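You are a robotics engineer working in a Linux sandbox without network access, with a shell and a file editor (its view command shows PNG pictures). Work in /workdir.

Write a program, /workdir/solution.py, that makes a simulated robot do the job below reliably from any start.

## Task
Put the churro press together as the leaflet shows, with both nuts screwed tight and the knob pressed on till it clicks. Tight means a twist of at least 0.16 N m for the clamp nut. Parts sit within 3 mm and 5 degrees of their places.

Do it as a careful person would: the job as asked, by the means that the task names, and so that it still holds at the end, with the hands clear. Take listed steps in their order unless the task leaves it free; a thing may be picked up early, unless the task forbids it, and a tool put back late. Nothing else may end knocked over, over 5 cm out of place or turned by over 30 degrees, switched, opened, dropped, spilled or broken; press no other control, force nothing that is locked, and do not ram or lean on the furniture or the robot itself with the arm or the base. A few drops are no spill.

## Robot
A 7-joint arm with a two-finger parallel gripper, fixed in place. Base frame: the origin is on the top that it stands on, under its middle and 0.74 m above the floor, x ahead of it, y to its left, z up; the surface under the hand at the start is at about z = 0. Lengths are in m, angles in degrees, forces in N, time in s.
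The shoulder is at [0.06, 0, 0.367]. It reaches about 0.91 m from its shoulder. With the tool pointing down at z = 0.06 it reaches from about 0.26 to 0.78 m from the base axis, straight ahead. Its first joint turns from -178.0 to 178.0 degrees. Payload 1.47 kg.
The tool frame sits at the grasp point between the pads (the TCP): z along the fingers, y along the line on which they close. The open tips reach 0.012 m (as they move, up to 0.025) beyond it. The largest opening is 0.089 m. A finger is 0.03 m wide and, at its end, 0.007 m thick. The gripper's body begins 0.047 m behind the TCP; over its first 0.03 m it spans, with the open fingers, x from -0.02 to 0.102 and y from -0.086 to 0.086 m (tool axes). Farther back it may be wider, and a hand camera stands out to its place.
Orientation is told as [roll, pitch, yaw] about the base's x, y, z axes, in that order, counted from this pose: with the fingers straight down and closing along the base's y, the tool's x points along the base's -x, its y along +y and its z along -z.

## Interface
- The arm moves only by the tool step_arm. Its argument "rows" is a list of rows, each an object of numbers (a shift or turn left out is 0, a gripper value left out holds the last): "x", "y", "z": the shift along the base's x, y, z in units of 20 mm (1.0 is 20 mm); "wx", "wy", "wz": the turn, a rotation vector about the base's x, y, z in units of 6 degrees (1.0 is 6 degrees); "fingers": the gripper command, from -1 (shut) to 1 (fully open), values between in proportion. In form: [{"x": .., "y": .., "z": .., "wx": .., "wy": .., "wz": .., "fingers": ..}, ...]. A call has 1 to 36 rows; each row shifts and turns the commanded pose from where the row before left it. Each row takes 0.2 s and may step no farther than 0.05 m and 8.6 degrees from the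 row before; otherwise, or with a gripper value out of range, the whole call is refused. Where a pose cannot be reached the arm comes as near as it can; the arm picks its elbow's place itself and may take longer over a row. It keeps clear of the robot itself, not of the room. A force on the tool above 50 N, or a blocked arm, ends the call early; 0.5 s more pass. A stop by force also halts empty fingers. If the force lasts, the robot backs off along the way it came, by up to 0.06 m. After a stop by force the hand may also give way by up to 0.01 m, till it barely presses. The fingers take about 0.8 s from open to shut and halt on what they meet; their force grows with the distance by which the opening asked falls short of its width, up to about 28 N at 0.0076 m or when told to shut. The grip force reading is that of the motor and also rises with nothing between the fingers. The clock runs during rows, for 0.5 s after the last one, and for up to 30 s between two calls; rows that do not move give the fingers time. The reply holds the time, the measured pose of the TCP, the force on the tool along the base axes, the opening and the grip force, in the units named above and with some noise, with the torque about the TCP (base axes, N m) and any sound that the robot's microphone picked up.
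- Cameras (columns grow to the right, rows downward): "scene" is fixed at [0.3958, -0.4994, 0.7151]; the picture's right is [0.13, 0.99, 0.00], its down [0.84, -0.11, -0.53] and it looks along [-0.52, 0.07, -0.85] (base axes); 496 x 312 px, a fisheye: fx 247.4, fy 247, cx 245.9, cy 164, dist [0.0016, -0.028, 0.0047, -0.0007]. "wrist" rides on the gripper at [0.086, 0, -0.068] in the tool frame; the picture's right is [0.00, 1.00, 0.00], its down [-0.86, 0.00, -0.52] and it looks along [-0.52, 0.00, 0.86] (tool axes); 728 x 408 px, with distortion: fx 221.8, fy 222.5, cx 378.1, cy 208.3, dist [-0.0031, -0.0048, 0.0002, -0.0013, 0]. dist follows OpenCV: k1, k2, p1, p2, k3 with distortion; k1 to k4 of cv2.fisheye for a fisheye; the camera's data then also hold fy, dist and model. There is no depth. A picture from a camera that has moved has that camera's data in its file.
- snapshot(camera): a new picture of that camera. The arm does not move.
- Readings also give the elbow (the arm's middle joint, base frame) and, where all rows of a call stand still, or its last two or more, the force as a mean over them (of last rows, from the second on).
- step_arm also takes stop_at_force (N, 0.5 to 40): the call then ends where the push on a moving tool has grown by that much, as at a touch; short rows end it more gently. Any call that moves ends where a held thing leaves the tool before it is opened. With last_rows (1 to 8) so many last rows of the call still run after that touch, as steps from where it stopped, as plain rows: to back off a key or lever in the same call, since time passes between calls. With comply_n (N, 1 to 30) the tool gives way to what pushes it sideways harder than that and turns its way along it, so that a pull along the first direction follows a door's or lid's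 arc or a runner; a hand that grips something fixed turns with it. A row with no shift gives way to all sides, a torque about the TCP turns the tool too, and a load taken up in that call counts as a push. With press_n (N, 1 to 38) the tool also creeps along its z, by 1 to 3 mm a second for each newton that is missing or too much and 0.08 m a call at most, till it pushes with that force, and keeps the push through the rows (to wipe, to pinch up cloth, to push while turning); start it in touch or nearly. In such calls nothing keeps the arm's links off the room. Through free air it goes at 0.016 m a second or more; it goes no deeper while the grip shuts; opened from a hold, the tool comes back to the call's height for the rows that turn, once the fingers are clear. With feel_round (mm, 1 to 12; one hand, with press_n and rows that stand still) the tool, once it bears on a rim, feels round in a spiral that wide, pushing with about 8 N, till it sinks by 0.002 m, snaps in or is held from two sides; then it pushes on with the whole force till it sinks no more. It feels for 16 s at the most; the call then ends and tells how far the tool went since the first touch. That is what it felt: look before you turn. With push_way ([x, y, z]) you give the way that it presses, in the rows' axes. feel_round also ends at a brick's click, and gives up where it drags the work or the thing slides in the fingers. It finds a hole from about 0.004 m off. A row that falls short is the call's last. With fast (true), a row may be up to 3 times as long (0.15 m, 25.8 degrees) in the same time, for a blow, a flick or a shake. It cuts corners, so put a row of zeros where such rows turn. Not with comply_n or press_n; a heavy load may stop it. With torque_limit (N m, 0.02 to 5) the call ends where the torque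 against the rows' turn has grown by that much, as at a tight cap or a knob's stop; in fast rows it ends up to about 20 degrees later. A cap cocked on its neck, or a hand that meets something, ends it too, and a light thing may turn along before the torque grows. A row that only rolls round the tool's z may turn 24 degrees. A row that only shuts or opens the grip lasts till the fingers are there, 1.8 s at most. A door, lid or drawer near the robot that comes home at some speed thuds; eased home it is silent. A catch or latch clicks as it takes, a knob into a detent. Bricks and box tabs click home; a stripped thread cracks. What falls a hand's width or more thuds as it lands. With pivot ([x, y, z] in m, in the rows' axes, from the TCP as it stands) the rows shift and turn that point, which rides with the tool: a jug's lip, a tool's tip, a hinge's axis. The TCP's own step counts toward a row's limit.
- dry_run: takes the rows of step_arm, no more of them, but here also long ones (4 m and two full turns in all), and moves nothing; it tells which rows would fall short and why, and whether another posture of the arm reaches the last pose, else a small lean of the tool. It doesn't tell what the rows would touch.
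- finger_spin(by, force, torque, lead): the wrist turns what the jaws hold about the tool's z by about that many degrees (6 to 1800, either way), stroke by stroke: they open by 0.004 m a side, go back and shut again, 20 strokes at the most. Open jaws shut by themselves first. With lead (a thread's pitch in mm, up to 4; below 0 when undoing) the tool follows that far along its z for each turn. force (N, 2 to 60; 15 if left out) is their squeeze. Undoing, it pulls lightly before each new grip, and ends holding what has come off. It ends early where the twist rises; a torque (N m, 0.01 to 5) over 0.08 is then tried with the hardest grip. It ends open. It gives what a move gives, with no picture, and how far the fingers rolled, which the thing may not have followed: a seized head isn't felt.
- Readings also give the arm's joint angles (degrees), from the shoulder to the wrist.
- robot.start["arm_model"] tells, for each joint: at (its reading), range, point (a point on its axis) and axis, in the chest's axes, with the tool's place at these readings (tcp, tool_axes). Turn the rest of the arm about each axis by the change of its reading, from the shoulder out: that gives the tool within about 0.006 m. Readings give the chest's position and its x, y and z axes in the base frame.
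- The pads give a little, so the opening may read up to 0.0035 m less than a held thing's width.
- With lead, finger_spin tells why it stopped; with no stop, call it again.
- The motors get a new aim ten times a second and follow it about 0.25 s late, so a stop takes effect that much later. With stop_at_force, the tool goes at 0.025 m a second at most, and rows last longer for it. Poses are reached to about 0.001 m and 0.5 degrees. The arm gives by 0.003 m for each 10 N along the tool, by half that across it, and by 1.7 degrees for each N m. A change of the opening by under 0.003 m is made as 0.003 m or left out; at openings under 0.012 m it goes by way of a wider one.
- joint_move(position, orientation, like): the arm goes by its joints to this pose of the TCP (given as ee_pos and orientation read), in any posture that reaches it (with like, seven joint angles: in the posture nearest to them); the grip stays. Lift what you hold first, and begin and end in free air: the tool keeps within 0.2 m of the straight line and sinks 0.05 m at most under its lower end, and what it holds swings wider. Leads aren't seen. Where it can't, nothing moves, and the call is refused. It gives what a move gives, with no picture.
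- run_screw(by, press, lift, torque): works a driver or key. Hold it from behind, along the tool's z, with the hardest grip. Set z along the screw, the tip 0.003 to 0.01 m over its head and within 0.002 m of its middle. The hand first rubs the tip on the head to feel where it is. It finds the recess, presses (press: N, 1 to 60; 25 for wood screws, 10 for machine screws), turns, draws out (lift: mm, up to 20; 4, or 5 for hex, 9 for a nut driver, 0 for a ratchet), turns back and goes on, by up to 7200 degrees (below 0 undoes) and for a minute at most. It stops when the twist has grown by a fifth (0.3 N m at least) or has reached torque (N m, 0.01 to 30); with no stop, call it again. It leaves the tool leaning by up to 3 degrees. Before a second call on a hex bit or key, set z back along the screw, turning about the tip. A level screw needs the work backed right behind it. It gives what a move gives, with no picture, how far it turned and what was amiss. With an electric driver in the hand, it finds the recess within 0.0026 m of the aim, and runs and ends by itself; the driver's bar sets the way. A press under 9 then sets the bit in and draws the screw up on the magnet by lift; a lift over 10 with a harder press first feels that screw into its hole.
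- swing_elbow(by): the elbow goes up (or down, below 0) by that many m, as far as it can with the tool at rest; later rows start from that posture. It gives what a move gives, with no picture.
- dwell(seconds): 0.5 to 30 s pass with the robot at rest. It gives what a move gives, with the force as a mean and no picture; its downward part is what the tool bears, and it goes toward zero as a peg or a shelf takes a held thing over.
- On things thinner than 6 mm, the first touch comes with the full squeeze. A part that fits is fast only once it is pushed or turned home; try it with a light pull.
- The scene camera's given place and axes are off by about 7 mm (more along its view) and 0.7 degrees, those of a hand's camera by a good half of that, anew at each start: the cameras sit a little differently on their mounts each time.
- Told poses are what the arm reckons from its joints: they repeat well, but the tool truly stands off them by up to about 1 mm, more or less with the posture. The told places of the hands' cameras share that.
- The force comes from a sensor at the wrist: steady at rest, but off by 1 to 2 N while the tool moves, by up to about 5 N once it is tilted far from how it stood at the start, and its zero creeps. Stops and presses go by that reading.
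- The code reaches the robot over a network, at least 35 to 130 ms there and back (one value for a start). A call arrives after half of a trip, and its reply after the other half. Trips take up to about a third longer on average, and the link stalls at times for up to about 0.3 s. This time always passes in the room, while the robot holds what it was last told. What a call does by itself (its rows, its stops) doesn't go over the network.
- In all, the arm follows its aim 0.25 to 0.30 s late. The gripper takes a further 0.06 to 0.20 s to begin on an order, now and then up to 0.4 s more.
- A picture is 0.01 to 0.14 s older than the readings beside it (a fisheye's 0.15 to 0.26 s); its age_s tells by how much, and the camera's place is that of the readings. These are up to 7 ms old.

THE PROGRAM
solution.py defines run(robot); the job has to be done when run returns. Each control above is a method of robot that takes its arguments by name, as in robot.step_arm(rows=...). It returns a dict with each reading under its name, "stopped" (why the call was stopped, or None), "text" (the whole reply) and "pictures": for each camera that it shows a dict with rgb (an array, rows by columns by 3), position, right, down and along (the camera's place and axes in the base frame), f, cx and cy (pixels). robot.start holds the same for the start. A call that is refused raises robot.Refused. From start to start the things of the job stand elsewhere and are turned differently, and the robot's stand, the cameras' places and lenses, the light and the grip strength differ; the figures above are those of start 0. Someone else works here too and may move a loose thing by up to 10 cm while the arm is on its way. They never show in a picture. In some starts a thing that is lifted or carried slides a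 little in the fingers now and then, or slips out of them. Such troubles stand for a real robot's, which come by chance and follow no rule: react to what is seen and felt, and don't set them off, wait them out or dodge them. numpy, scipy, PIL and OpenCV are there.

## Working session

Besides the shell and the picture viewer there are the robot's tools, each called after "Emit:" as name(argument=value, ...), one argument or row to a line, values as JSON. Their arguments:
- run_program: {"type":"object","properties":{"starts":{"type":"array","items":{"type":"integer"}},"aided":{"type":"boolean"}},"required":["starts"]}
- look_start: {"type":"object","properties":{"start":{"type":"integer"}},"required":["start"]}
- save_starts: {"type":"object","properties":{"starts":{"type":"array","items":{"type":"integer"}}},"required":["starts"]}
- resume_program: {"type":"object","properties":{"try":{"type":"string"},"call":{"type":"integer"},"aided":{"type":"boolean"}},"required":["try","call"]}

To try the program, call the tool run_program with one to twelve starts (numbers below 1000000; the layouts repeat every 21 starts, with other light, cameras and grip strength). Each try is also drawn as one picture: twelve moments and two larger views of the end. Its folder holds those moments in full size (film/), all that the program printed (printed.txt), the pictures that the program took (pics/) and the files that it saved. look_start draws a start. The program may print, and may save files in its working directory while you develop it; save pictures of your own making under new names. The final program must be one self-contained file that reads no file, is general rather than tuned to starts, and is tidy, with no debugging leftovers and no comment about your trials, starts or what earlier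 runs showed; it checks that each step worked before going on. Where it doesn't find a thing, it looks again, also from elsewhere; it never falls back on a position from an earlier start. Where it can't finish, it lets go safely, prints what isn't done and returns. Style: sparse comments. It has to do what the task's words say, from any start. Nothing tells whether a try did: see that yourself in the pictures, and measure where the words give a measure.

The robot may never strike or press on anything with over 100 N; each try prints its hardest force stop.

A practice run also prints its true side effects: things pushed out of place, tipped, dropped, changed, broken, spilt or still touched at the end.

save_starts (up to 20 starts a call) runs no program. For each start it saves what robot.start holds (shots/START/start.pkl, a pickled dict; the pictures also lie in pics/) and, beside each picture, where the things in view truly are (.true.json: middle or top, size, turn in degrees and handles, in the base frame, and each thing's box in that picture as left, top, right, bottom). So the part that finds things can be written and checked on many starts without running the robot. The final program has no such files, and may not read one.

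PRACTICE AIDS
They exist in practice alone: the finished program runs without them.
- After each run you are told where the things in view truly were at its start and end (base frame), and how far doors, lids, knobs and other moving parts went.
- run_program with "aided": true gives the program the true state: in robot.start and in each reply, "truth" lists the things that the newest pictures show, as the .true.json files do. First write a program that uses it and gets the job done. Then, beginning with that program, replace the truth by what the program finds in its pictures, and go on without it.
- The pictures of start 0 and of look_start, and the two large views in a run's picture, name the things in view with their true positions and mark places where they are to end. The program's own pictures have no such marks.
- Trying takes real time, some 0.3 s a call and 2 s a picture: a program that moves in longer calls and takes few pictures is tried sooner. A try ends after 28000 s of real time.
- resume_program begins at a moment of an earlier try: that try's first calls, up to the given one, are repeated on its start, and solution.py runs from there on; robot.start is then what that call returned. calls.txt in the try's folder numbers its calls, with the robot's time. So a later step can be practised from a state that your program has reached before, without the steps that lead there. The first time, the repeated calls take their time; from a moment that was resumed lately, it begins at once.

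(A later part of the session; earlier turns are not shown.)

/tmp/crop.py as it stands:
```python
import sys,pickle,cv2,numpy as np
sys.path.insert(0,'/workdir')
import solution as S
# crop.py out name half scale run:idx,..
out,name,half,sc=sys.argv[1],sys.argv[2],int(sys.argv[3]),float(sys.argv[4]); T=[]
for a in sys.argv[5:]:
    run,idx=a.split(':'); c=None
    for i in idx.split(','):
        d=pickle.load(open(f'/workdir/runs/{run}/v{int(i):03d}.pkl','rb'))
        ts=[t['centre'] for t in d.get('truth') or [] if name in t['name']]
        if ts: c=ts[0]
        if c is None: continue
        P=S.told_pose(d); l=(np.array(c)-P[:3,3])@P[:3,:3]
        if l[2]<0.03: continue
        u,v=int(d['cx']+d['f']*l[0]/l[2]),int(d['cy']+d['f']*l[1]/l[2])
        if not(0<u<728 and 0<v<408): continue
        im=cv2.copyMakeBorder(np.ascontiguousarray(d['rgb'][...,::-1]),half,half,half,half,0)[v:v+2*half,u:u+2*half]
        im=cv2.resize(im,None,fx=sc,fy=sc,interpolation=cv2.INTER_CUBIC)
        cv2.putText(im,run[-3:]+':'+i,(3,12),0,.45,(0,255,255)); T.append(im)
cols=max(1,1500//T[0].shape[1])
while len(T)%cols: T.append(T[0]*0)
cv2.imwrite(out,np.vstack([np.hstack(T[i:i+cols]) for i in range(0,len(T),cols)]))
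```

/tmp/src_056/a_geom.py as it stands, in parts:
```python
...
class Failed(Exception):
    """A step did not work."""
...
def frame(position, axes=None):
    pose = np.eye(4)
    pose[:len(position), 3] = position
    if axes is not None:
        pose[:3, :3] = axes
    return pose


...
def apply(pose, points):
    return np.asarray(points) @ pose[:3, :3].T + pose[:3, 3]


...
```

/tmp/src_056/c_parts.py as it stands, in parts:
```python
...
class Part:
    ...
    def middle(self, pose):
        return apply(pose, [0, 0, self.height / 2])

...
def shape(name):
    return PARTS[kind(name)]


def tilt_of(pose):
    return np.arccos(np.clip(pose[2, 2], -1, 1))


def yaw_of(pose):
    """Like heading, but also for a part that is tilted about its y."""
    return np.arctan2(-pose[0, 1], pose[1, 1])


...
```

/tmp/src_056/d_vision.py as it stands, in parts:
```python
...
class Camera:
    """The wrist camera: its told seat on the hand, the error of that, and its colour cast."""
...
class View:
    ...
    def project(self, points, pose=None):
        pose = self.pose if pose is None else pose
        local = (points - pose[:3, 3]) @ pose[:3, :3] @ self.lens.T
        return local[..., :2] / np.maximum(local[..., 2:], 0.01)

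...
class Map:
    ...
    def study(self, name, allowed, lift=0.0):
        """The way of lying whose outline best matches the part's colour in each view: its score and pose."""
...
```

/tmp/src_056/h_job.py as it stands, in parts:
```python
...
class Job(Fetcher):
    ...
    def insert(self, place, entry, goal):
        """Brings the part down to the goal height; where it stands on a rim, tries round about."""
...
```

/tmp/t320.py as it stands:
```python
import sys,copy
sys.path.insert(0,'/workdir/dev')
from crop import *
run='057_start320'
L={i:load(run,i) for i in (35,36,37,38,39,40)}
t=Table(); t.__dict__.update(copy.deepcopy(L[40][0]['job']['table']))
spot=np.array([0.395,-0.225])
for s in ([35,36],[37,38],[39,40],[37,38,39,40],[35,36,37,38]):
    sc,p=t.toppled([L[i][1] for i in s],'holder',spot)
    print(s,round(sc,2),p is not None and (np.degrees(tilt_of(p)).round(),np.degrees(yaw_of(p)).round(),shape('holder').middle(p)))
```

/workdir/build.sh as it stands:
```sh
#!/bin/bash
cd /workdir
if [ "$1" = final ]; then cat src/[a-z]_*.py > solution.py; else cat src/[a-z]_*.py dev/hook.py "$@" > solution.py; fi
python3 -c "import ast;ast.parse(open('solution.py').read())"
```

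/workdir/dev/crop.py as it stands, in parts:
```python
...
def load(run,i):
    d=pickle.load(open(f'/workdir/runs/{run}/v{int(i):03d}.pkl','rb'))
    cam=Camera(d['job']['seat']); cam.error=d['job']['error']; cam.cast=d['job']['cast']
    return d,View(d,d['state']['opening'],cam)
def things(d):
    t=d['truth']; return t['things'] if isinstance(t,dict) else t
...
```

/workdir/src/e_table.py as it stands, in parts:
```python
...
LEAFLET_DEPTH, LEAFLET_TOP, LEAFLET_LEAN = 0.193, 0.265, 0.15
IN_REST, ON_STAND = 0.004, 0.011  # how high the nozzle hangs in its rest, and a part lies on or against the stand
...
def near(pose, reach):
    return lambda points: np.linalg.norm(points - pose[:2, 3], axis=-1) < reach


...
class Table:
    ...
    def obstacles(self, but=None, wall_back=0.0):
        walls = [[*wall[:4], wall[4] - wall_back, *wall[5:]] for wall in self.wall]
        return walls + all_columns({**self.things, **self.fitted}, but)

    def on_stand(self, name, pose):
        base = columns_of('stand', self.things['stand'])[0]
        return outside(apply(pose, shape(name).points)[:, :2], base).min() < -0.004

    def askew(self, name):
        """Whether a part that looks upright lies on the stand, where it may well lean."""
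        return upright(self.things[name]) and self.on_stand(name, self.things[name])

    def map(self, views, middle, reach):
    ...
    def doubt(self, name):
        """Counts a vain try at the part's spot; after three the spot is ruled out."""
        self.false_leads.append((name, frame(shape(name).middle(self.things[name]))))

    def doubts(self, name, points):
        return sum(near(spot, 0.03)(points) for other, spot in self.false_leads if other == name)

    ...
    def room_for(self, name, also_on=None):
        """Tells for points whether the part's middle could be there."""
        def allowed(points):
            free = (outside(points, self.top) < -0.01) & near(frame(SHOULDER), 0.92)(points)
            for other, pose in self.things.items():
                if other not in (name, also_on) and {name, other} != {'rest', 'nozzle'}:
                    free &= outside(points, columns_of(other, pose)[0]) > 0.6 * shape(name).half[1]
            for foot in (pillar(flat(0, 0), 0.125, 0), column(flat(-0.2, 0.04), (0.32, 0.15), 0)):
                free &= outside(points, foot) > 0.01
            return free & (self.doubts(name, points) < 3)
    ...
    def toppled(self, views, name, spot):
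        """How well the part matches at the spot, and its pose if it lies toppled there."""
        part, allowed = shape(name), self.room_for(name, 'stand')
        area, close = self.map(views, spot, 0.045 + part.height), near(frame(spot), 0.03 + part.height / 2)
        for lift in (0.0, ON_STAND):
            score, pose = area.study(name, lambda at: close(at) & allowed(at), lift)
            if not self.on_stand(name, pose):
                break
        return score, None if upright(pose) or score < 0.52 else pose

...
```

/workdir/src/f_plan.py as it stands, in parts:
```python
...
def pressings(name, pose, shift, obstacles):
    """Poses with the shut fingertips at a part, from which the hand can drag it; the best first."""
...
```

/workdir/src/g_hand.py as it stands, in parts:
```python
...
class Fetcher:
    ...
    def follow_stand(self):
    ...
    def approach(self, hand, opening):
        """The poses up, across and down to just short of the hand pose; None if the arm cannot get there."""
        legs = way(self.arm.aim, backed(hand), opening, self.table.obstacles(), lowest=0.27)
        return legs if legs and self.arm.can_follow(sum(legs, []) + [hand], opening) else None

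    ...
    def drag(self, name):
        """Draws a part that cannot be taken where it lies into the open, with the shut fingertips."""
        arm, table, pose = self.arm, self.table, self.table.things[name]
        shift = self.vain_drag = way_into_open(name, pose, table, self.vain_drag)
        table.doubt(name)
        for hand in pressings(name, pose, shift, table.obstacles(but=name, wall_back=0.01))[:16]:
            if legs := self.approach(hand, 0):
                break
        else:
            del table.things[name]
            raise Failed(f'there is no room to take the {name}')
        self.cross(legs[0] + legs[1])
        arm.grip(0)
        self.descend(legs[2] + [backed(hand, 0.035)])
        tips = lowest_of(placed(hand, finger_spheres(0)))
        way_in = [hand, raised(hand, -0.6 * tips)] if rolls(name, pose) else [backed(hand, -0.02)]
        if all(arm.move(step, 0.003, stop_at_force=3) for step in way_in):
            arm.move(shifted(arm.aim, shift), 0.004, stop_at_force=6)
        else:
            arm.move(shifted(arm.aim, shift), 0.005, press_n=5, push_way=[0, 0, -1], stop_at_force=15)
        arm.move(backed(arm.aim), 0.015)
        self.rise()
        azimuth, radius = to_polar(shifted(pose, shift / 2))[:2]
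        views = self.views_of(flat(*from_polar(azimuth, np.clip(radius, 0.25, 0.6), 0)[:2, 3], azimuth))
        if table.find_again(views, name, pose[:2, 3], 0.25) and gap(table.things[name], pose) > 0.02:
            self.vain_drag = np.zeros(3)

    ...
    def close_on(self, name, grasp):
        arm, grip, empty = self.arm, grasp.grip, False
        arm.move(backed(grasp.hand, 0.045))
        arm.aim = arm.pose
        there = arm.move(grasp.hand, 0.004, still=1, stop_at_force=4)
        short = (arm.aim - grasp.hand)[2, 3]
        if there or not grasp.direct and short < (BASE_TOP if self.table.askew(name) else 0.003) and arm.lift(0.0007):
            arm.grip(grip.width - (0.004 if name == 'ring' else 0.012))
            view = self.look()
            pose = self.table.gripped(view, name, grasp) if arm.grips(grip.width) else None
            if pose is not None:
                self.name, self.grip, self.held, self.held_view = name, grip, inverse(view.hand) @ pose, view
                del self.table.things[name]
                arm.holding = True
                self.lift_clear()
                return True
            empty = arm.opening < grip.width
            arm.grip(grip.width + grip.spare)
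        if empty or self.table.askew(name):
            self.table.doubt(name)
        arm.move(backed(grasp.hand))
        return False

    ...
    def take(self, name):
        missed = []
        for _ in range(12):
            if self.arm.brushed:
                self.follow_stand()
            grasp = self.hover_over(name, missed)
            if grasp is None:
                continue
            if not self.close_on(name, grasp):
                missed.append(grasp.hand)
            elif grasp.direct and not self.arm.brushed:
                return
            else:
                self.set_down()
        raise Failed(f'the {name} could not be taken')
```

View /tmp/a.png

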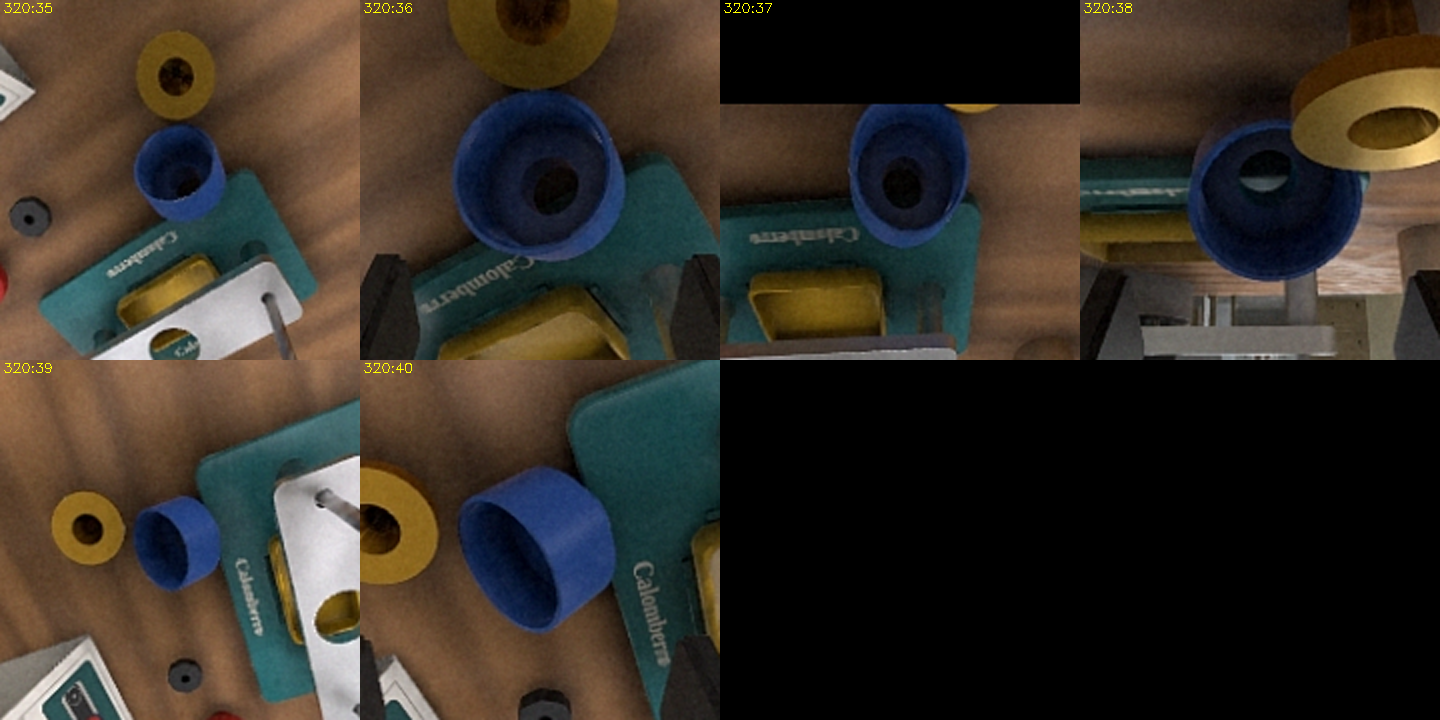

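```bash
cd /workdir; cat >> /tmp/t320.py <<'E'
print()
name='holder'; part=shape(name); allowed=t.room_for(name,'stand')
for s in ([35,36],[37,38],[39,40],[37,38,39,40],[35,36,37,38]):
    area, close = t.map([L[i][1] for i in s], spot, 0.045 + part.height), near(frame(spot), 0.03 + part.height / 2)
    for lift in (0,ON_STAND):
        sc,p=area.study(name, lambda at: close(at) & allowed(at), lift)
        print(s,lift,round(sc,2),np.degrees(tilt_of(p)).round(),np.degrees(yaw_of(p)).round(),part.middle(p).round(3),t.on_stand(name,p))
E
python3 /tmp/t320.py
```

```text
[35, 36] 0.86 (np.float64(180.0), np.float64(-0.0), array([ 0.396, -0.226,  0.033]))
[37, 38] 0.74 (np.float64(48.0), np.float64(-110.0), array([ 0.404     , -0.224     ,  0.03867642]))
[39, 40] 0.89 (np.float64(180.0), np.float64(-0.0), array([ 0.396, -0.226,  0.033]))
[37, 38, 39, 40] 0.76 (np.float64(180.0), np.float64(-0.0), array([ 0.396, -0.226,  0.033]))
[35, 36, 37, 38] 0.76 (np.float64(48.0), np.float64(80.0), array([ 0.402     , -0.232     ,  0.03867642]))

[35, 36] 0 0.9 48.0 -10.0 [ 0.392 -0.226  0.028] True
[35, 36] 0.011 0.86 180.0 -0.0 [ 0.396 -0.226  0.033] True
[37, 38] 0 0.74 48.0 -10.0 [ 0.39  -0.226  0.028] True
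[37, 38] 0.011 0.74 48.0 -110.0 [ 0.404 -0.224  0.039] False
[39, 40] 0 0.95 48.0 -10.0 [ 0.392 -0.226  0.028] True
[39, 40] 0.011 0.89 180.0 -0.0 [ 0.396 -0.226  0.033] True
[37, 38, 39, 40] 0 0.82 48.0 -10.0 [ 0.392 -0.226  0.028] True
[37, 38, 39, 40] 0.011 0.76 180.0 -0.0 [ 0.396 -0.226  0.033] True
[35, 36, 37, 38] 0 0.81 48.0 -10.0 [ 0.392 -0.226  0.028] True
[35, 36, 37, 38] 0.011 0.76 48.0 80.0 [ 0.402 -0.232  0.039] False
```

```bash
cd /workdir; cp -r src /tmp/src_057; python3 - <<'E'
import re
def sub(f,a,b):
    s=open(f).read(); assert s.count(a)==1,(f,a,s.count(a)); open(f,'w').write(s.replace(a,b))
sub('src/e_table.py','''        for lift in (0.0, ON_STAND):
            score, pose = area.study(name, lambda at: close(at) & allowed(at), lift)
            if not self.on_stand(name, pose):
                break
        return score''','''        results = []
        for lift in (0.0, ON_STAND):
            results.append(area.study(name, lambda at: close(at) & allowed(at), lift))
            if not self.on_stand(name, results[0][1]):
                break
        score, pose = max(results, key=lambda result: result[0])
        return score''')
sub('src/e_table.py','''        self.false_leads.append((name, frame(shape(name).middle(self.things[name]))))
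''','''        spot = frame(shape(name).middle(self.things[name]))
        self.false_leads.append((name, spot))
        if self.doubts(name, spot[:2, 3]) > 2:
            del self.things[name]
''')
sub('src/g_hand.py','''        table.doubt(name)
        for hand in pressings(name, pose, shift, table.obstacles(but=name, wall_back=0.01))[:16]:
            if legs := self.approach(hand, 0):
                break
        else:
            del table.things[name]
            raise Failed(f'there is no room to take the {name}')
''','''        hands = pressings(name, pose, shift, table.obstacles(but=name, wall_back=0.01))[:16]
        hand, legs = next(((hand, legs) for hand in hands if (legs := self.approach(hand, 0))), (None, None))
        table.doubt(name)
        if not legs:
            table.things.pop(name, None)
            raise Failed(f'there is no room to take the {name}')
''')
sub('src/g_hand.py',"shift), 0.005, press_n=5","shift), 0.0031, press_n=5")
sub('src/g_hand.py',"self.table.askew(name) else 0.003)","self.table.askew(name) else 0.009)")
sub('src/h_job.py','''            self.follow_stand()
            return False
        if self.name != step.name''','''            self.table.doubt(step.name)
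            self.follow_stand()
            return False
        if self.name != step.name''')
E
./build.sh; grep -n "doubt" src/*.py
```

```text
src/e_table.py:86:    def doubt(self, name):
src/e_table.py:90:        if self.doubts(name, spot[:2, 3]) > 2:
src/e_table.py:93:    def doubts(self, name, points):
src/e_table.py:96:    def forget_doubts(self):
src/e_table.py:110:            return free & (self.doubts(name, points) < 3)
src/g_hand.py:167:        table.doubt(name)
src/g_hand.py:190:        if not (name in table.things or self.search(name) or table.forget_doubts() and self.search(name)):
src/g_hand.py:195:        choice = table.doubts(name, shape(name).middle(planned_at)[:2]) != 2 and self.choose_grasp(name, missed)
src/g_hand.py:222:            table.doubt(name)
src/g_hand.py:246:            self.table.doubt(name)
src/h_job.py:264:            self.table.doubt(step.name)
```

Emit:
run_program(
  starts=[323,324,325,326,327,328,329,330,331,332,333,334],
  aided=true,
)

```text
start 323: the program ran to its end; ended at 1177 s after 547 calls; force stops 0; side effects: none; picture: runs/058_start323/film.png
truly, at the start (base frame, m): press stand middle [0.284, -0.351, 0.122], turned -85.0 degrees; drip pan middle [0.285, -0.087, 0.009], turned 98.0 degrees; bridge plate middle [0.123, -0.221, 0.006], turned -89.0 degrees; nozzle holder middle [0.406, 0.045, 0.022], turned 144.0 degrees; star nozzle middle [0.411, -0.26, 0.019], turned -69.0 degrees; seal ring middle [0.425, -0.087, 0.004], turned 131.0 degrees; dough barrel middle [0.43, -0.493, 0.055], turned -163.0 degrees; dough plunger middle [0.422, -0.719, 0.076], turned -128.0 degrees; guide bar middle [0.078, -0.524, 0.007], turned 14.0 degrees; stop collar middle [0.239, -0.614, 0.006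], turned -107.0 degrees; clamp nut middle [0.184, -0.011, 0.008], turned -91.0 degrees; clamp nut middle [0.24, -0.528, 0.008], turned -41.0 degrees; palm knob middle [0.326, -0.522, 0.017], turned 167.0 degrees
truly, at the end (base frame, m): press stand middle [0.284, -0.351, 0.122], turned -85.0 degrees; drip pan middle [0.284, -0.352, 0.024], turned 95.0 degrees; bridge plate middle [0.284, -0.35, 0.081], turned -85.0 degrees; nozzle holder middle [0.284, -0.351, 0.095], turned 68.0 degrees; dough barrel middle [0.284, -0.351, 0.163], turned -168.0 degrees; guide bar middle [0.284, -0.351, 0.225], turned 95.0 degrees; stop collar middle [0.284, -0.351, 0.238], turned -95.0 degrees; clamp nut middle [0.277, -0.273, 0.24], turned -175.0 degrees; clamp nut middle [0.29, -0.428, 0.24], turned 42.0 degrees; palm knob middle [0.284, -0.35, 0.265], turned 169.0 degrees
The churro press is put together.

start 324: the program ran to its end; ended at 1186 s after 548 calls; force stops 0; side effects: none; picture: runs/058_start324/film.png
truly, at the start (base frame, m): press stand middle [0.51, -0.132, 0.122], turned -48.0 degrees; drip pan middle [0.362, -0.018, 0.009], turned -35.0 degrees; bridge plate middle [0.24, -0.079, 0.006], turned -66.0 degrees; nozzle holder middle [0.191, 0.185, 0.022], turned 144.0 degrees; star nozzle middle [0.594, -0.03, 0.019], turned 74.0 degrees; seal ring middle [0.393, 0.117, 0.004], turned -43.0 degrees; dough barrel middle [0.454, -0.336, 0.055], turned -157.0 degrees; dough plunger middle [0.839, -0.271, 0.076], turned -11.0 degrees; guide bar middle [0.639, -0.461, 0.007], turned -116.0 degrees; stop collar middle [0.633, -0.279, 0.006], turned 22.0 degrees; clamp nut middle [0.415, 0.224, 0.008], turned 118.0 degrees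; clamp nut middle [0.762, -0.329, 0.008], turned -53.0 degrees; palm knob middle [0.716, -0.092, 0.017], turned -111.0 degrees
truly, at the end (base frame, m): press stand middle [0.51, -0.132, 0.122], turned -48.0 degrees; drip pan middle [0.511, -0.132, 0.024], turned 132.0 degrees; bridge plate middle [0.511, -0.132, 0.081], turned -48.0 degrees; nozzle holder middle [0.511, -0.132, 0.095], turned 117.0 degrees; dough barrel middle [0.511, -0.133, 0.163], turned -135.0 degrees; guide bar middle [0.511, -0.132, 0.225], turned -48.0 degrees; stop collar middle [0.511, -0.133, 0.238], turned 102.0 degrees; clamp nut middle [0.458, -0.074, 0.24], turned -74.0 degrees; clamp nut middle [0.562, -0.19, 0.24], turned -14.0 degrees; palm knob middle [0.511, -0.134, 0.265], turned -117.0 degrees
Setback with the pan: the part slipped out of the fingers.
The churro press is put together.

start 325: the program ran to its end; ended at 1157 s after 473 calls; force stops 0; side effects: none; picture: runs/058_start325/film.png
truly, at the start (base frame, m): press stand middle [0.291, -0.044, 0.122], turned -84.0 degrees; drip pan middle [0.396, 0.307, 0.009], turned -168.0 degrees; bridge plate middle [0.176, 0.216, 0.006], turned -77.0 degrees; nozzle holder middle [0.462, 0.411, 0.022], turned -164.0 degrees; star nozzle middle [0.43, 0.014, 0.019], turned -77.0 degrees; seal ring middle [0.341, 0.203, 0.004], turned 173.0 degrees; dough barrel middle [0.442, -0.122, 0.055], turned -171.0 degrees; dough plunger middle [0.212, -0.212, 0.076], turned 113.0 degrees; guide bar middle [0.236, -0.447, 0.007], turned -105.0 degrees; stop collar middle [0.503, -0.152, 0.006], turned -94.0 degrees; clamp nut middle [0.264, 0.205, 0.008], turned -18.0 degrees; clamp nut middle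 [0.278, -0.217, 0.008], turned 119.0 degrees; palm knob middle [0.357, -0.251, 0.017], turned -136.0 degrees; churro press leaflet middle [0.598, 0.148, 0.133], turned -90.0 degrees; nozzle rest middle [0.405, 0.14, 0.016], turned 90.0 degrees
truly, at the end (base frame, m): press stand middle [0.291, -0.044, 0.122], turned -84.0 degrees; drip pan middle [0.29, -0.043, 0.024], turned 96.0 degrees; bridge plate middle [0.29, -0.044, 0.081], turned 96.0 degrees; nozzle holder middle [0.29, -0.044, 0.095], turned 88.0 degrees; dough barrel middle [0.29, -0.044, 0.163], turned -169.0 degrees; guide bar middle [0.29, -0.044, 0.225], turned -84.0 degrees; stop collar middle [0.29, -0.045, 0.238], turned -86.0 degrees; clamp nut middle [0.283, 0.034, 0.24], turned -156.0 degrees; clamp nut middle [0.299, -0.121, 0.24], turned -175.0 degrees; palm knob middle [0.291, -0.045, 0.265], turned -110.0 degrees; churro press leaflet middle [0.598, 0.148, 0.133], turned -90.0 degrees
The churro press is put together.

start 326: the program ran to its end; ended at 1066 s after 459 calls; force stops 0; side effects: none; picture: runs/058_start326/film.png
truly, at the start (base frame, m): press stand middle [0.289, 0.213, 0.122], turned -81.0 degrees; drip pan middle [0.432, 0.234, 0.009], turned -2.0 degrees; bridge plate middle [0.099, 0.462, 0.006], turned -113.0 degrees; nozzle holder middle [0.306, 0.69, 0.022], turned 26.0 degrees; star nozzle middle [0.323, 0.435, 0.019], turned 97.0 degrees; seal ring middle [0.331, 0.519, 0.004], turned -126.0 degrees; dough barrel middle [0.504, 0.039, 0.055], turned 69.0 degrees; dough plunger middle [0.462, 0.145, 0.076], turned -100.0 degrees; guide bar middle [0.253, -0.129, 0.007], turned 97.0 degrees; stop collar middle [0.458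, -0.034, 0.006], turned 13.0 degrees; clamp nut middle [0.447, 0.341, 0.008], turned 76.0 degrees; clamp nut middle [0.378, -0.215, 0.008], turned 120.0 degrees; palm knob middle [0.384, 0.048, 0.017], turned 169.0 degrees; churro press leaflet middle [0.592, 0.44, 0.133], turned -90.0 degrees; nozzle rest middle [0.405, 0.44, 0.016], turned 90.0 degrees
truly, at the end (base frame, m): press stand middle [0.288, 0.213, 0.122], turned -81.0 degrees; drip pan middle [0.287, 0.213, 0.024], turned -81.0 degrees; bridge plate middle [0.288, 0.214, 0.081], turned -81.0 degrees; nozzle holder middle [0.288, 0.214, 0.095], turned 0.0 degrees; dough barrel middle [0.288, 0.214, 0.163], turned 108.0 degrees; dough plunger middle [0.289, 0.214, 0.184], turned -76.0 degrees; guide bar middle [0.288, 0.214, 0.225], turned -81.0 degrees; stop collar middle [0.288, 0.214, 0.238], turned 62.0 degrees; clamp nut middle [0.301, 0.136, 0.24], turned 36.0 degrees; clamp nut middle [0.276, 0.29, 0.24], turned -74.0 degrees; palm knob middle [0.289, 0.214, 0.265], turned -157.0 degrees
The churro press is put together.

start 327: the program ran to its end; ended at 1191 s after 506 calls; force stops 0; side effects: none; picture: runs/058_start327/film.png
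truly, at the start (base frame, m): press stand middle [0.445, 0.091, 0.122], turned -141.0 degrees; drip pan middle [0.662, 0.397, 0.009], turned -11.0 degrees; bridge plate middle [0.498, 0.406, 0.006], turned -135.0 degrees; nozzle holder middle [0.779, 0.306, 0.022], turned -153.0 degrees; star nozzle middle [0.553, 0.243, 0.019], turned 87.0 degrees; seal ring middle [0.738, 0.229, 0.004], turned -55.0 degrees; dough barrel middle [0.386, -0.108, 0.055], turned 1.0 degrees; dough plunger middle [0.237, 0.163, 0.076], turned -179.0 degrees; guide bar middle [0.155, -0.144, 0.007], turned 36.0 degrees; stop collar middle [0.2, -0.233, 0.006], turned 150.0 degrees; clamp nut middle [0.57, 0.051, 0.008], turned -150.0 degrees; clamp nut middle [0.312, -0.058, 0.008], turned 57.0 degrees; palm knob middle [0.491, -0.088, 0.017], turned -41.0 degrees
truly, at the end (base frame, m): press stand middle [0.445, 0.091, 0.122], turned -141.0 degrees; drip pan middle [0.445, 0.092, 0.024], turned 39.0 degrees; bridge plate middle [0.445, 0.091, 0.081], turned -142.0 degrees; nozzle holder middle [0.445, 0.092, 0.095], turned -169.0 degrees; dough barrel middle [0.445, 0.092, 0.163], turned 35.0 degrees; guide bar middle [0.445, 0.092, 0.225], turned 39.0 degrees; stop collar middle [0.445, 0.092, 0.238], turned -138.0 degrees; clamp nut middle [0.384, 0.042, 0.24], turned -2.0 degrees; clamp nut middle [0.506, 0.139, 0.24], turned 160.0 degrees; palm knob middle [0.445, 0.092, 0.265], turned -17.0 degrees
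The churro press is put together.

start 328: the program ran to its end; ended at 1701 s after 852 calls; force stops 0; side effects: none; picture: runs/058_start328/film.png
truly, at the start (base frame, m): press stand middle [0.47, -0.129, 0.122], turned -33.0 degrees; drip pan middle [0.318, 0.011, 0.009], turned -41.0 degrees; bridge plate middle [0.2, -0.128, 0.006], turned 141.0 degrees; nozzle holder middle [0.295, 0.142, 0.022], turned 126.0 degrees; star nozzle middle [0.586, -0.024, 0.019], turned -123.0 degrees; seal ring middle [0.177, 0.147, 0.004], turned 92.0 degrees; dough barrel middle [0.714, -0.035, 0.055], turned -73.0 degrees; dough plunger middle [0.72, -0.239, 0.076], turned 70.0 degrees; guide bar middle [0.688, -0.371, 0.007], turned 151.0 degrees; stop collar middle [0.516, -0.339, 0.006], turned -9.0 degrees; clamp nut middle [0.46, 0.063, 0.008], turned 91.0 degrees; clamp nut middle [0.63, -0.108, 0.008], turned 135.0 degrees; palm knob middle [0.802, -0.337, 0.017], turned 20.0 degrees; nozzle rest middle [0.4, 0.103, 0.016], turned 135.0 degrees
truly, at the end (base frame, m): press stand middle [0.469, -0.13, 0.122], turned -34.0 degrees; drip pan middle [0.47, -0.131, 0.024], turned -34.0 degrees; bridge plate middle [0.47, -0.13, 0.081], turned 146.0 degrees; nozzle holder middle [0.47, -0.13, 0.095], turned 87.0 degrees; dough barrel middle [0.47, -0.13, 0.163], turned -88.0 degrees; guide bar middle [0.47, -0.13, 0.225], turned 146.0 degrees; stop collar middle [0.471, -0.13, 0.238], turned 17.0 degrees; clamp nut middle [0.534, -0.173, 0.24], turned 154.0 degrees; clamp nut middle [0.404, -0.087, 0.24], turned 99.0 degrees; palm knob middle [0.471, -0.13, 0.265], turned 29.0 degrees
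Setback with the ring: the part slipped out of the fingers.
Setback with the knob: the part slipped out of the fingers.
Setback with the knob: the part slipped out of the fingers.
Setback with the knob: the knob does not click.
The churro press is put together.

start 329: the program ran to its end; ended at 1098 s after 475 calls; force stops 0; side effects: none; picture: runs/058_start329/film.png
truly, at the start (base frame, m): press stand middle [0.268, -0.135, 0.122], turned -97.0 degrees; drip pan middle [0.335, 0.065, 0.009], turned 96.0 degrees; bridge plate middle [0.199, 0.141, 0.006], turned -90.0 degrees; nozzle holder middle [0.295, 0.172, 0.022], turned -78.0 degrees; star nozzle middle [0.199, 0.288, 0.019], turned -138.0 degrees; seal ring middle [0.333, 0.271, 0.004], turned -47.0 degrees; dough barrel middle [0.189, -0.402, 0.055], turned 49.0 degrees; dough plunger middle [0.278, -0.434, 0.076], turned -180.0 degrees; guide bar middle [0.067, -0.336, 0.007], turned -71.0 degrees; stop collar middle [0.439, -0.144, 0.006], turned -85.0 degrees; clamp nut middle [0.315, 0.368, 0.008], turned -167.0 degrees; clamp nut middle [0.369, -0.297, 0.008], turned -32.0 degrees; palm knob middle [0.436, -0.369, 0.017], turned -125.0 degrees; churro press leaflet middle [0.564, 0.144, 0.133], turned -90.0 degrees; nozzle rest middle [0.405, 0.09, 0.016], turned 90.0 degrees
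truly, at the end (base frame, m): press stand middle [0.268, -0.134, 0.122], turned -97.0 degrees; drip pan middle [0.268, -0.134, 0.024], turned -97.0 degrees; bridge plate middle [0.268, -0.134, 0.081], turned 83.0 degrees; nozzle holder middle [0.268, -0.135, 0.095], turned -160.0 degrees; dough barrel middle [0.268, -0.136, 0.163], turned 88.0 degrees; guide bar middle [0.267, -0.134, 0.225], turned -97.0 degrees; stop collar middle [0.267, -0.135, 0.238], turned -102.0 degrees; clamp nut middle [0.258, -0.212, 0.24], turned 167.0 degrees; clamp nut middle [0.277, -0.057, 0.24], turned 125.0 degrees; palm knob middle [0.268, -0.135, 0.265], turned -112.0 degrees
The churro press is put together.

start 330: the program ran to its end; ended at 1287 s after 505 calls; force stops 0; side effects: none; picture: runs/058_start330/film.png
truly, at the start (base frame, m): press stand middle [0.222, -0.116, 0.122], turned -105.0 degrees; drip pan middle [0.269, 0.072, 0.009], turned -90.0 degrees; bridge plate middle [0.166, 0.156, 0.006], turned -98.0 degrees; nozzle holder middle [0.388, 0.171, 0.022], turned 1.0 degrees; star nozzle middle [0.439, -0.191, 0.019], turned -157.0 degrees; seal ring middle [0.344, 0.334, 0.004], turned -100.0 degrees; dough barrel middle [0.431, -0.322, 0.055], turned -157.0 degrees; dough plunger middle [0.235, -0.571, 0.076], turned 127.0 degrees; guide bar middle [0.162, -0.357, 0.007], turned -105.0 degrees; stop collar middle [0.355, -0.45, 0.006], turned -6.0 degrees; clamp nut middle [0.273, 0.295, 0.008], turned -117.0 degrees; palm knob middle [0.298, -0.322, 0.017], turned 136.0 degrees; churro press leaflet middle [0.542, 0.09, 0.133], turned -90.0 degrees; nozzle rest middle [0.355, 0.09, 0.016], turned 90.0 degrees
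truly, at the end (base frame, m): press stand middle [0.222, -0.116, 0.122], turned -105.0 degrees; drip pan middle [0.222, -0.116, 0.024], turned -104.0 degrees; bridge plate middle [0.221, -0.115, 0.081], turned 76.0 degrees; nozzle holder middle [0.221, -0.116, 0.095], turned 146.0 degrees; dough barrel middle [0.222, -0.115, 0.163], turned 123.0 degrees; guide bar middle [0.221, -0.115, 0.225], turned -105.0 degrees; stop collar middle [0.221, -0.116, 0.238], turned 4.0 degrees; clamp nut middle [0.202, -0.191, 0.24], turned -164.0 degrees; clamp nut middle [0.241, -0.04, 0.24], turned 25.0 degrees; palm knob middle [0.222, -0.116, 0.265], turned 147.0 degrees
The churro press is put together.

start 331: the program ran to its end; ended at 1275 s after 557 calls; force stops 0; side effects: none; picture: runs/058_start331/film.png
truly, at the start (base frame, m): press stand middle [0.321, -0.305, 0.122], turned -156.0 degrees; drip pan middle [0.318, -0.129, 0.009], turned 144.0 degrees; bridge plate middle [0.188, -0.041, 0.006], turned -111.0 degrees; nozzle holder middle [0.31, 0.077, 0.022], turned -169.0 degrees; star nozzle middle [0.323, -0.022, 0.019], turned -20.0 degrees; seal ring middle [0.399, 0.093, 0.004], turned -40.0 degrees; dough barrel middle [0.513, -0.357, 0.055], turned -176.0 degrees; dough plunger middle [0.501, -0.568, 0.076], turned 59.0 degrees; guide bar middle [0.042, -0.342, 0.007], turned 33.0 degrees; stop collar middle [0.445, -0.457, 0.006], turned 112.0 degrees; clamp nut middle [0.245, 0.209, 0.008], turned -94.0 degrees; clamp nut middle [0.347, -0.483, 0.008], turned 61.0 degrees; palm knob middle [0.279, -0.474, 0.017], turned 105.0 degrees
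truly, at the end (base frame, m): press stand middle [0.321, -0.305, 0.122], turned -156.0 degrees; drip pan middle [0.321, -0.304, 0.024], turned -156.0 degrees; bridge plate middle [0.321, -0.305, 0.081], turned 24.0 degrees; nozzle holder middle [0.321, -0.305, 0.095], turned 137.0 degrees; dough barrel middle [0.321, -0.304, 0.163], turned 178.0 degrees; dough plunger middle [0.321, -0.305, 0.184], turned 58.0 degrees; guide bar middle [0.32, -0.304, 0.225], turned -156.0 degrees; stop collar middle [0.321, -0.304, 0.238], turned 111.0 degrees; clamp nut middle [0.393, -0.273, 0.24], turned -106.0 degrees; clamp nut middle [0.25, -0.336, 0.24], turned 106.0 degrees; palm knob middle [0.321, -0.305, 0.265], turned 118.0 degrees
Setback with the plate: the part slipped out of the fingers.
The churro press is put together.

start 332: the program ran to its end; ended at 1129 s after 498 calls; force stops 0; side effects: none; picture: runs/058_start332/film.png
truly, at the start (base frame, m): press stand middle [0.504, -0.14, 0.122], turned 134.0 degrees; drip pan middle [0.343, -0.034, 0.009], turned -20.0 degrees; bridge plate middle [0.31, -0.154, 0.006], turned -48.0 degrees; nozzle holder middle [0.354, 0.119, 0.022], turned -119.0 degrees; star nozzle middle [0.662, -0.043, 0.019], turned -125.0 degrees; seal ring middle [0.419, 0.173, 0.004], turned 140.0 degrees; dough barrel middle [0.634, -0.287, 0.055], turned 150.0 degrees; dough plunger middle [0.806, -0.033, 0.076], turned -1.0 degrees; guide bar middle [0.56, -0.492, 0.007], turned 112.0 degrees; stop collar middle [0.703, -0.325, 0.006], turned 92.0 degrees; clamp nut middle [0.257, 0.087, 0.008], turned 109.0 degrees; clamp nut middle [0.567, -0.339, 0.008], turned 107.0 degrees; palm knob middle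 [0.585, -0.009, 0.017], turned 116.0 degrees; nozzle rest middle [0.47, 0.103, 0.016], turned 135.0 degrees
truly, at the end (base frame, m): press stand middle [0.504, -0.14, 0.122], turned 134.0 degrees; drip pan middle [0.504, -0.139, 0.024], turned -46.0 degrees; bridge plate middle [0.504, -0.139, 0.081], turned -46.0 degrees; nozzle holder middle [0.503, -0.14, 0.095], turned -155.0 degrees; dough barrel middle [0.504, -0.14, 0.163], turned 152.0 degrees; guide bar middle [0.504, -0.14, 0.225], turned 134.0 degrees; stop collar middle [0.504, -0.139, 0.238], turned 125.0 degrees; clamp nut middle [0.45, -0.084, 0.24], turned 147.0 degrees; clamp nut middle [0.558, -0.196, 0.24], turned -163.0 degrees; palm knob middle [0.504, -0.139, 0.265], turned 100.0 degrees
Setback with the plate: the part slipped out of the fingers.
The churro press is put together.

start 333: the program ran to its end; ended at 1206 s after 588 calls; force stops 0; side effects: none; picture: runs/058_start333/film.png
truly, at the start (base frame, m): press stand middle [0.539, -0.092, 0.122], turned 49.0 degrees; drip pan middle [0.298, 0.221, 0.009], turned 131.0 degrees; bridge plate middle [0.21, 0.042, 0.006], turned -32.0 degrees; nozzle holder middle [0.26, 0.336, 0.022], turned -102.0 degrees; star nozzle middle [0.38, -0.037, 0.019], turned -143.0 degrees; seal ring middle [0.371, 0.084, 0.004], turned -174.0 degrees; dough barrel middle [0.69, -0.186, 0.055], turned -31.0 degrees; dough plunger middle [0.832, -0.073, 0.076], turned 17.0 degrees; guide bar middle [0.57, -0.312, 0.007], turned 32.0 degrees; stop collar middle [0.745, -0.048, 0.006], turned 168.0 degrees; clamp nut middle [0.079, 0.261, 0.008], turned 172.0 degrees; clamp nut middle [0.426, -0.285, 0.008], turned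 140.0 degrees; palm knob middle [0.629, -0.4, 0.017], turned 147.0 degrees; nozzle rest middle [0.4, 0.173, 0.016], turned 135.0 degrees; churro press leaflet middle [0.532, 0.305, 0.133], turned -45.0 degrees
truly, at the end (base frame, m): press stand middle [0.539, -0.092, 0.122], turned 50.0 degrees; drip pan middle [0.539, -0.091, 0.024], turned 49.0 degrees; bridge plate middle [0.539, -0.092, 0.081], turned 50.0 degrees; nozzle holder middle [0.54, -0.092, 0.095], turned -30.0 degrees; dough barrel middle [0.54, -0.092, 0.163], turned -26.0 degrees; dough plunger middle [0.539, -0.092, 0.184], turned 3.0 degrees; guide bar middle [0.539, -0.091, 0.225], turned 50.0 degrees; stop collar middle [0.539, -0.092, 0.238], turned 163.0 degrees; clamp nut middle [0.589, -0.033, 0.24], turned 50.0 degrees; clamp nut middle [0.488, -0.152, 0.24], turned -126.0 degrees; palm knob middle [0.539, -0.092, 0.265], turned 171.0 degrees
Setback with the plate: the part slipped out of the fingers.
Setback with the holder: the part slipped out of the fingers.
The churro press is put together.

start 334: the program ran to its end; ended at 1228 s after 537 calls; force stops 0; side effects: none; picture: runs/058_start334/film.png
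truly, at the start (base frame, m): press stand middle [0.341, -0.35, 0.122], turned -151.0 degrees; drip pan middle [0.334, -0.13, 0.009], turned -77.0 degrees; bridge plate middle [0.181, -0.105, 0.006], turned -97.0 degrees; nozzle holder middle [0.39, 0.127, 0.022], turned 176.0 degrees; star nozzle middle [0.431, -0.176, 0.023], turned -56.0 degrees; seal ring middle [0.437, -0.082, 0.004], turned -146.0 degrees; dough barrel middle [0.31, -0.508, 0.055], turned 101.0 degrees; dough plunger middle [0.148, -0.485, 0.076], turned 53.0 degrees; guide bar middle [0.133, -0.654, 0.007], turned 10.0 degrees; stop collar middle [0.373, -0.753, 0.006], turned 163.0 degrees; clamp nut middle [0.357, -0.007, 0.008], turned 3.0 degrees; clamp nut middle [0.46, -0.712, 0.008], turned 163.0 degrees; palm knob middle [0.232, -0.55, 0.017], turned -152.0 degrees
truly, at the end (base frame, m): press stand middle [0.341, -0.349, 0.122], turned -151.0 degrees; drip pan middle [0.342, -0.348, 0.024], turned 29.0 degrees; bridge plate middle [0.342, -0.349, 0.081], turned -151.0 degrees; nozzle holder middle [0.343, -0.349, 0.095], turned 135.0 degrees; dough barrel middle [0.342, -0.349, 0.163], turned 130.0 degrees; dough plunger middle [0.342, -0.348, 0.184], turned 82.0 degrees; guide bar middle [0.341, -0.348, 0.225], turned -151.0 degrees; stop collar middle [0.342, -0.348, 0.238], turned -143.0 degrees; clamp nut middle [0.409, -0.312, 0.24], turned 37.0 degrees; clamp nut middle [0.273, -0.387, 0.24], turned -73.0 degrees; palm knob middle [0.342, -0.348, 0.265], turned -129.0 degrees; nozzle rest middle [0.431, -0.176, 0.016], turned 124.0 degrees
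The churro press is put together.
```

```bash
cd /workdir; ls *.png dev/*.png /tmp/*leaf* 2>/dev/null | head; python3 - <<'E'
import pickle,glob,numpy as np,cv2,sys
sys.path.insert(0,'/workdir')
import os; os.chdir('/tmp')
src=''.join(open(f).read() for f in sorted(glob.glob('/workdir/src/[a-z]_*.py'))); exec(src)
T=[]
for run in ('058_start325','058_start330','058_start333'):
    best=None
    for f in sorted(glob.glob(f'/workdir/runs/{run}/v*.pkl'))[8:]:
        d=pickle.load(open(f,'rb'))
        L=d['job']['table']['things'].get('leaflet')
        if L is None: continue
        cam=Camera(d['job']['seat']); cam.error=d['job']['error']
        v=View(d,d['state']['opening'],cam)
        c=apply(L,[[-0.215,LEAFLET_LEAN,LEAFLET_TOP],[0.215,LEAFLET_LEAN,LEAFLET_TOP],[0.215,0,0],[-0.215,0,0]])
        if (((c-v.pose[:3,3])@v.pose[:3,2])<0.05).any(): continue
        p=v.project(c)
        if (p<-10).any() or (p[:,0]>738).any() or (p[:,1]>418).any(): continue
        a=cv2.contourArea(np.float32(p))
        if best is None or a>best[0]: best=(a,v.rgb,p,f)
    if best:
        print(best[0],best[3])
        M=cv2.getPerspectiveTransform(np.float32(best[2]),np.float32([[0,0],[860,0],[860,600],[0,600]]))
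        T.append(cv2.warpPerspective(best[1][...,::-1],M,(860,600),flags=cv2.INTER_CUBIC))
while len(T)%2: T.append(T[0]*0)
cv2.imwrite('/tmp/a.png',np.vstack([np.hstack(T[i:i+2]) for i in range(0,len(T),2)]))
E
```

```text
dev/m.png
dev/m2.png
dev/over0.png
dev/over1.png
dev/w0.png
dev/w1.png
dev/w2.png
20959.70266735973 /workdir/runs/058_start333/v037.pkl
```

View /tmp/a.png

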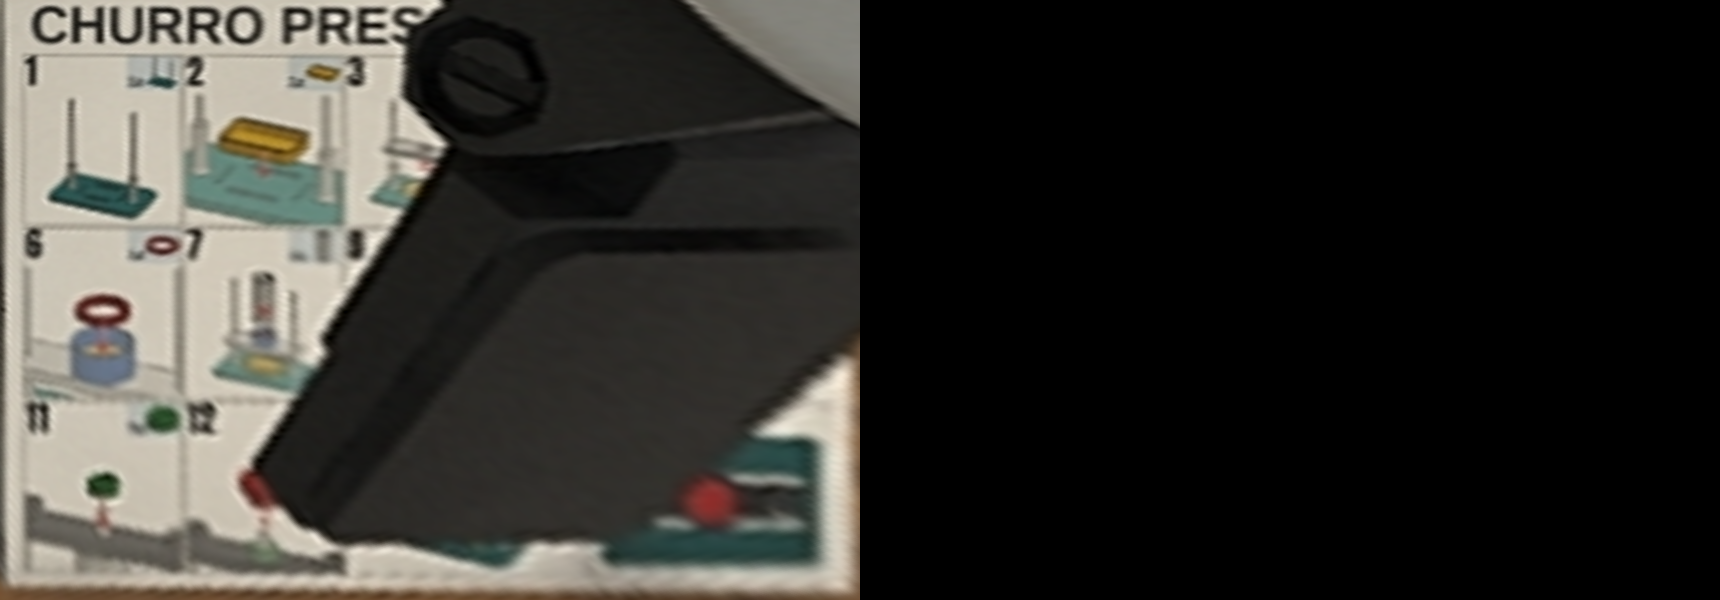

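```bash
cd /workdir; ./build.sh dev/t_stand.py
```

```text
(no output)
```

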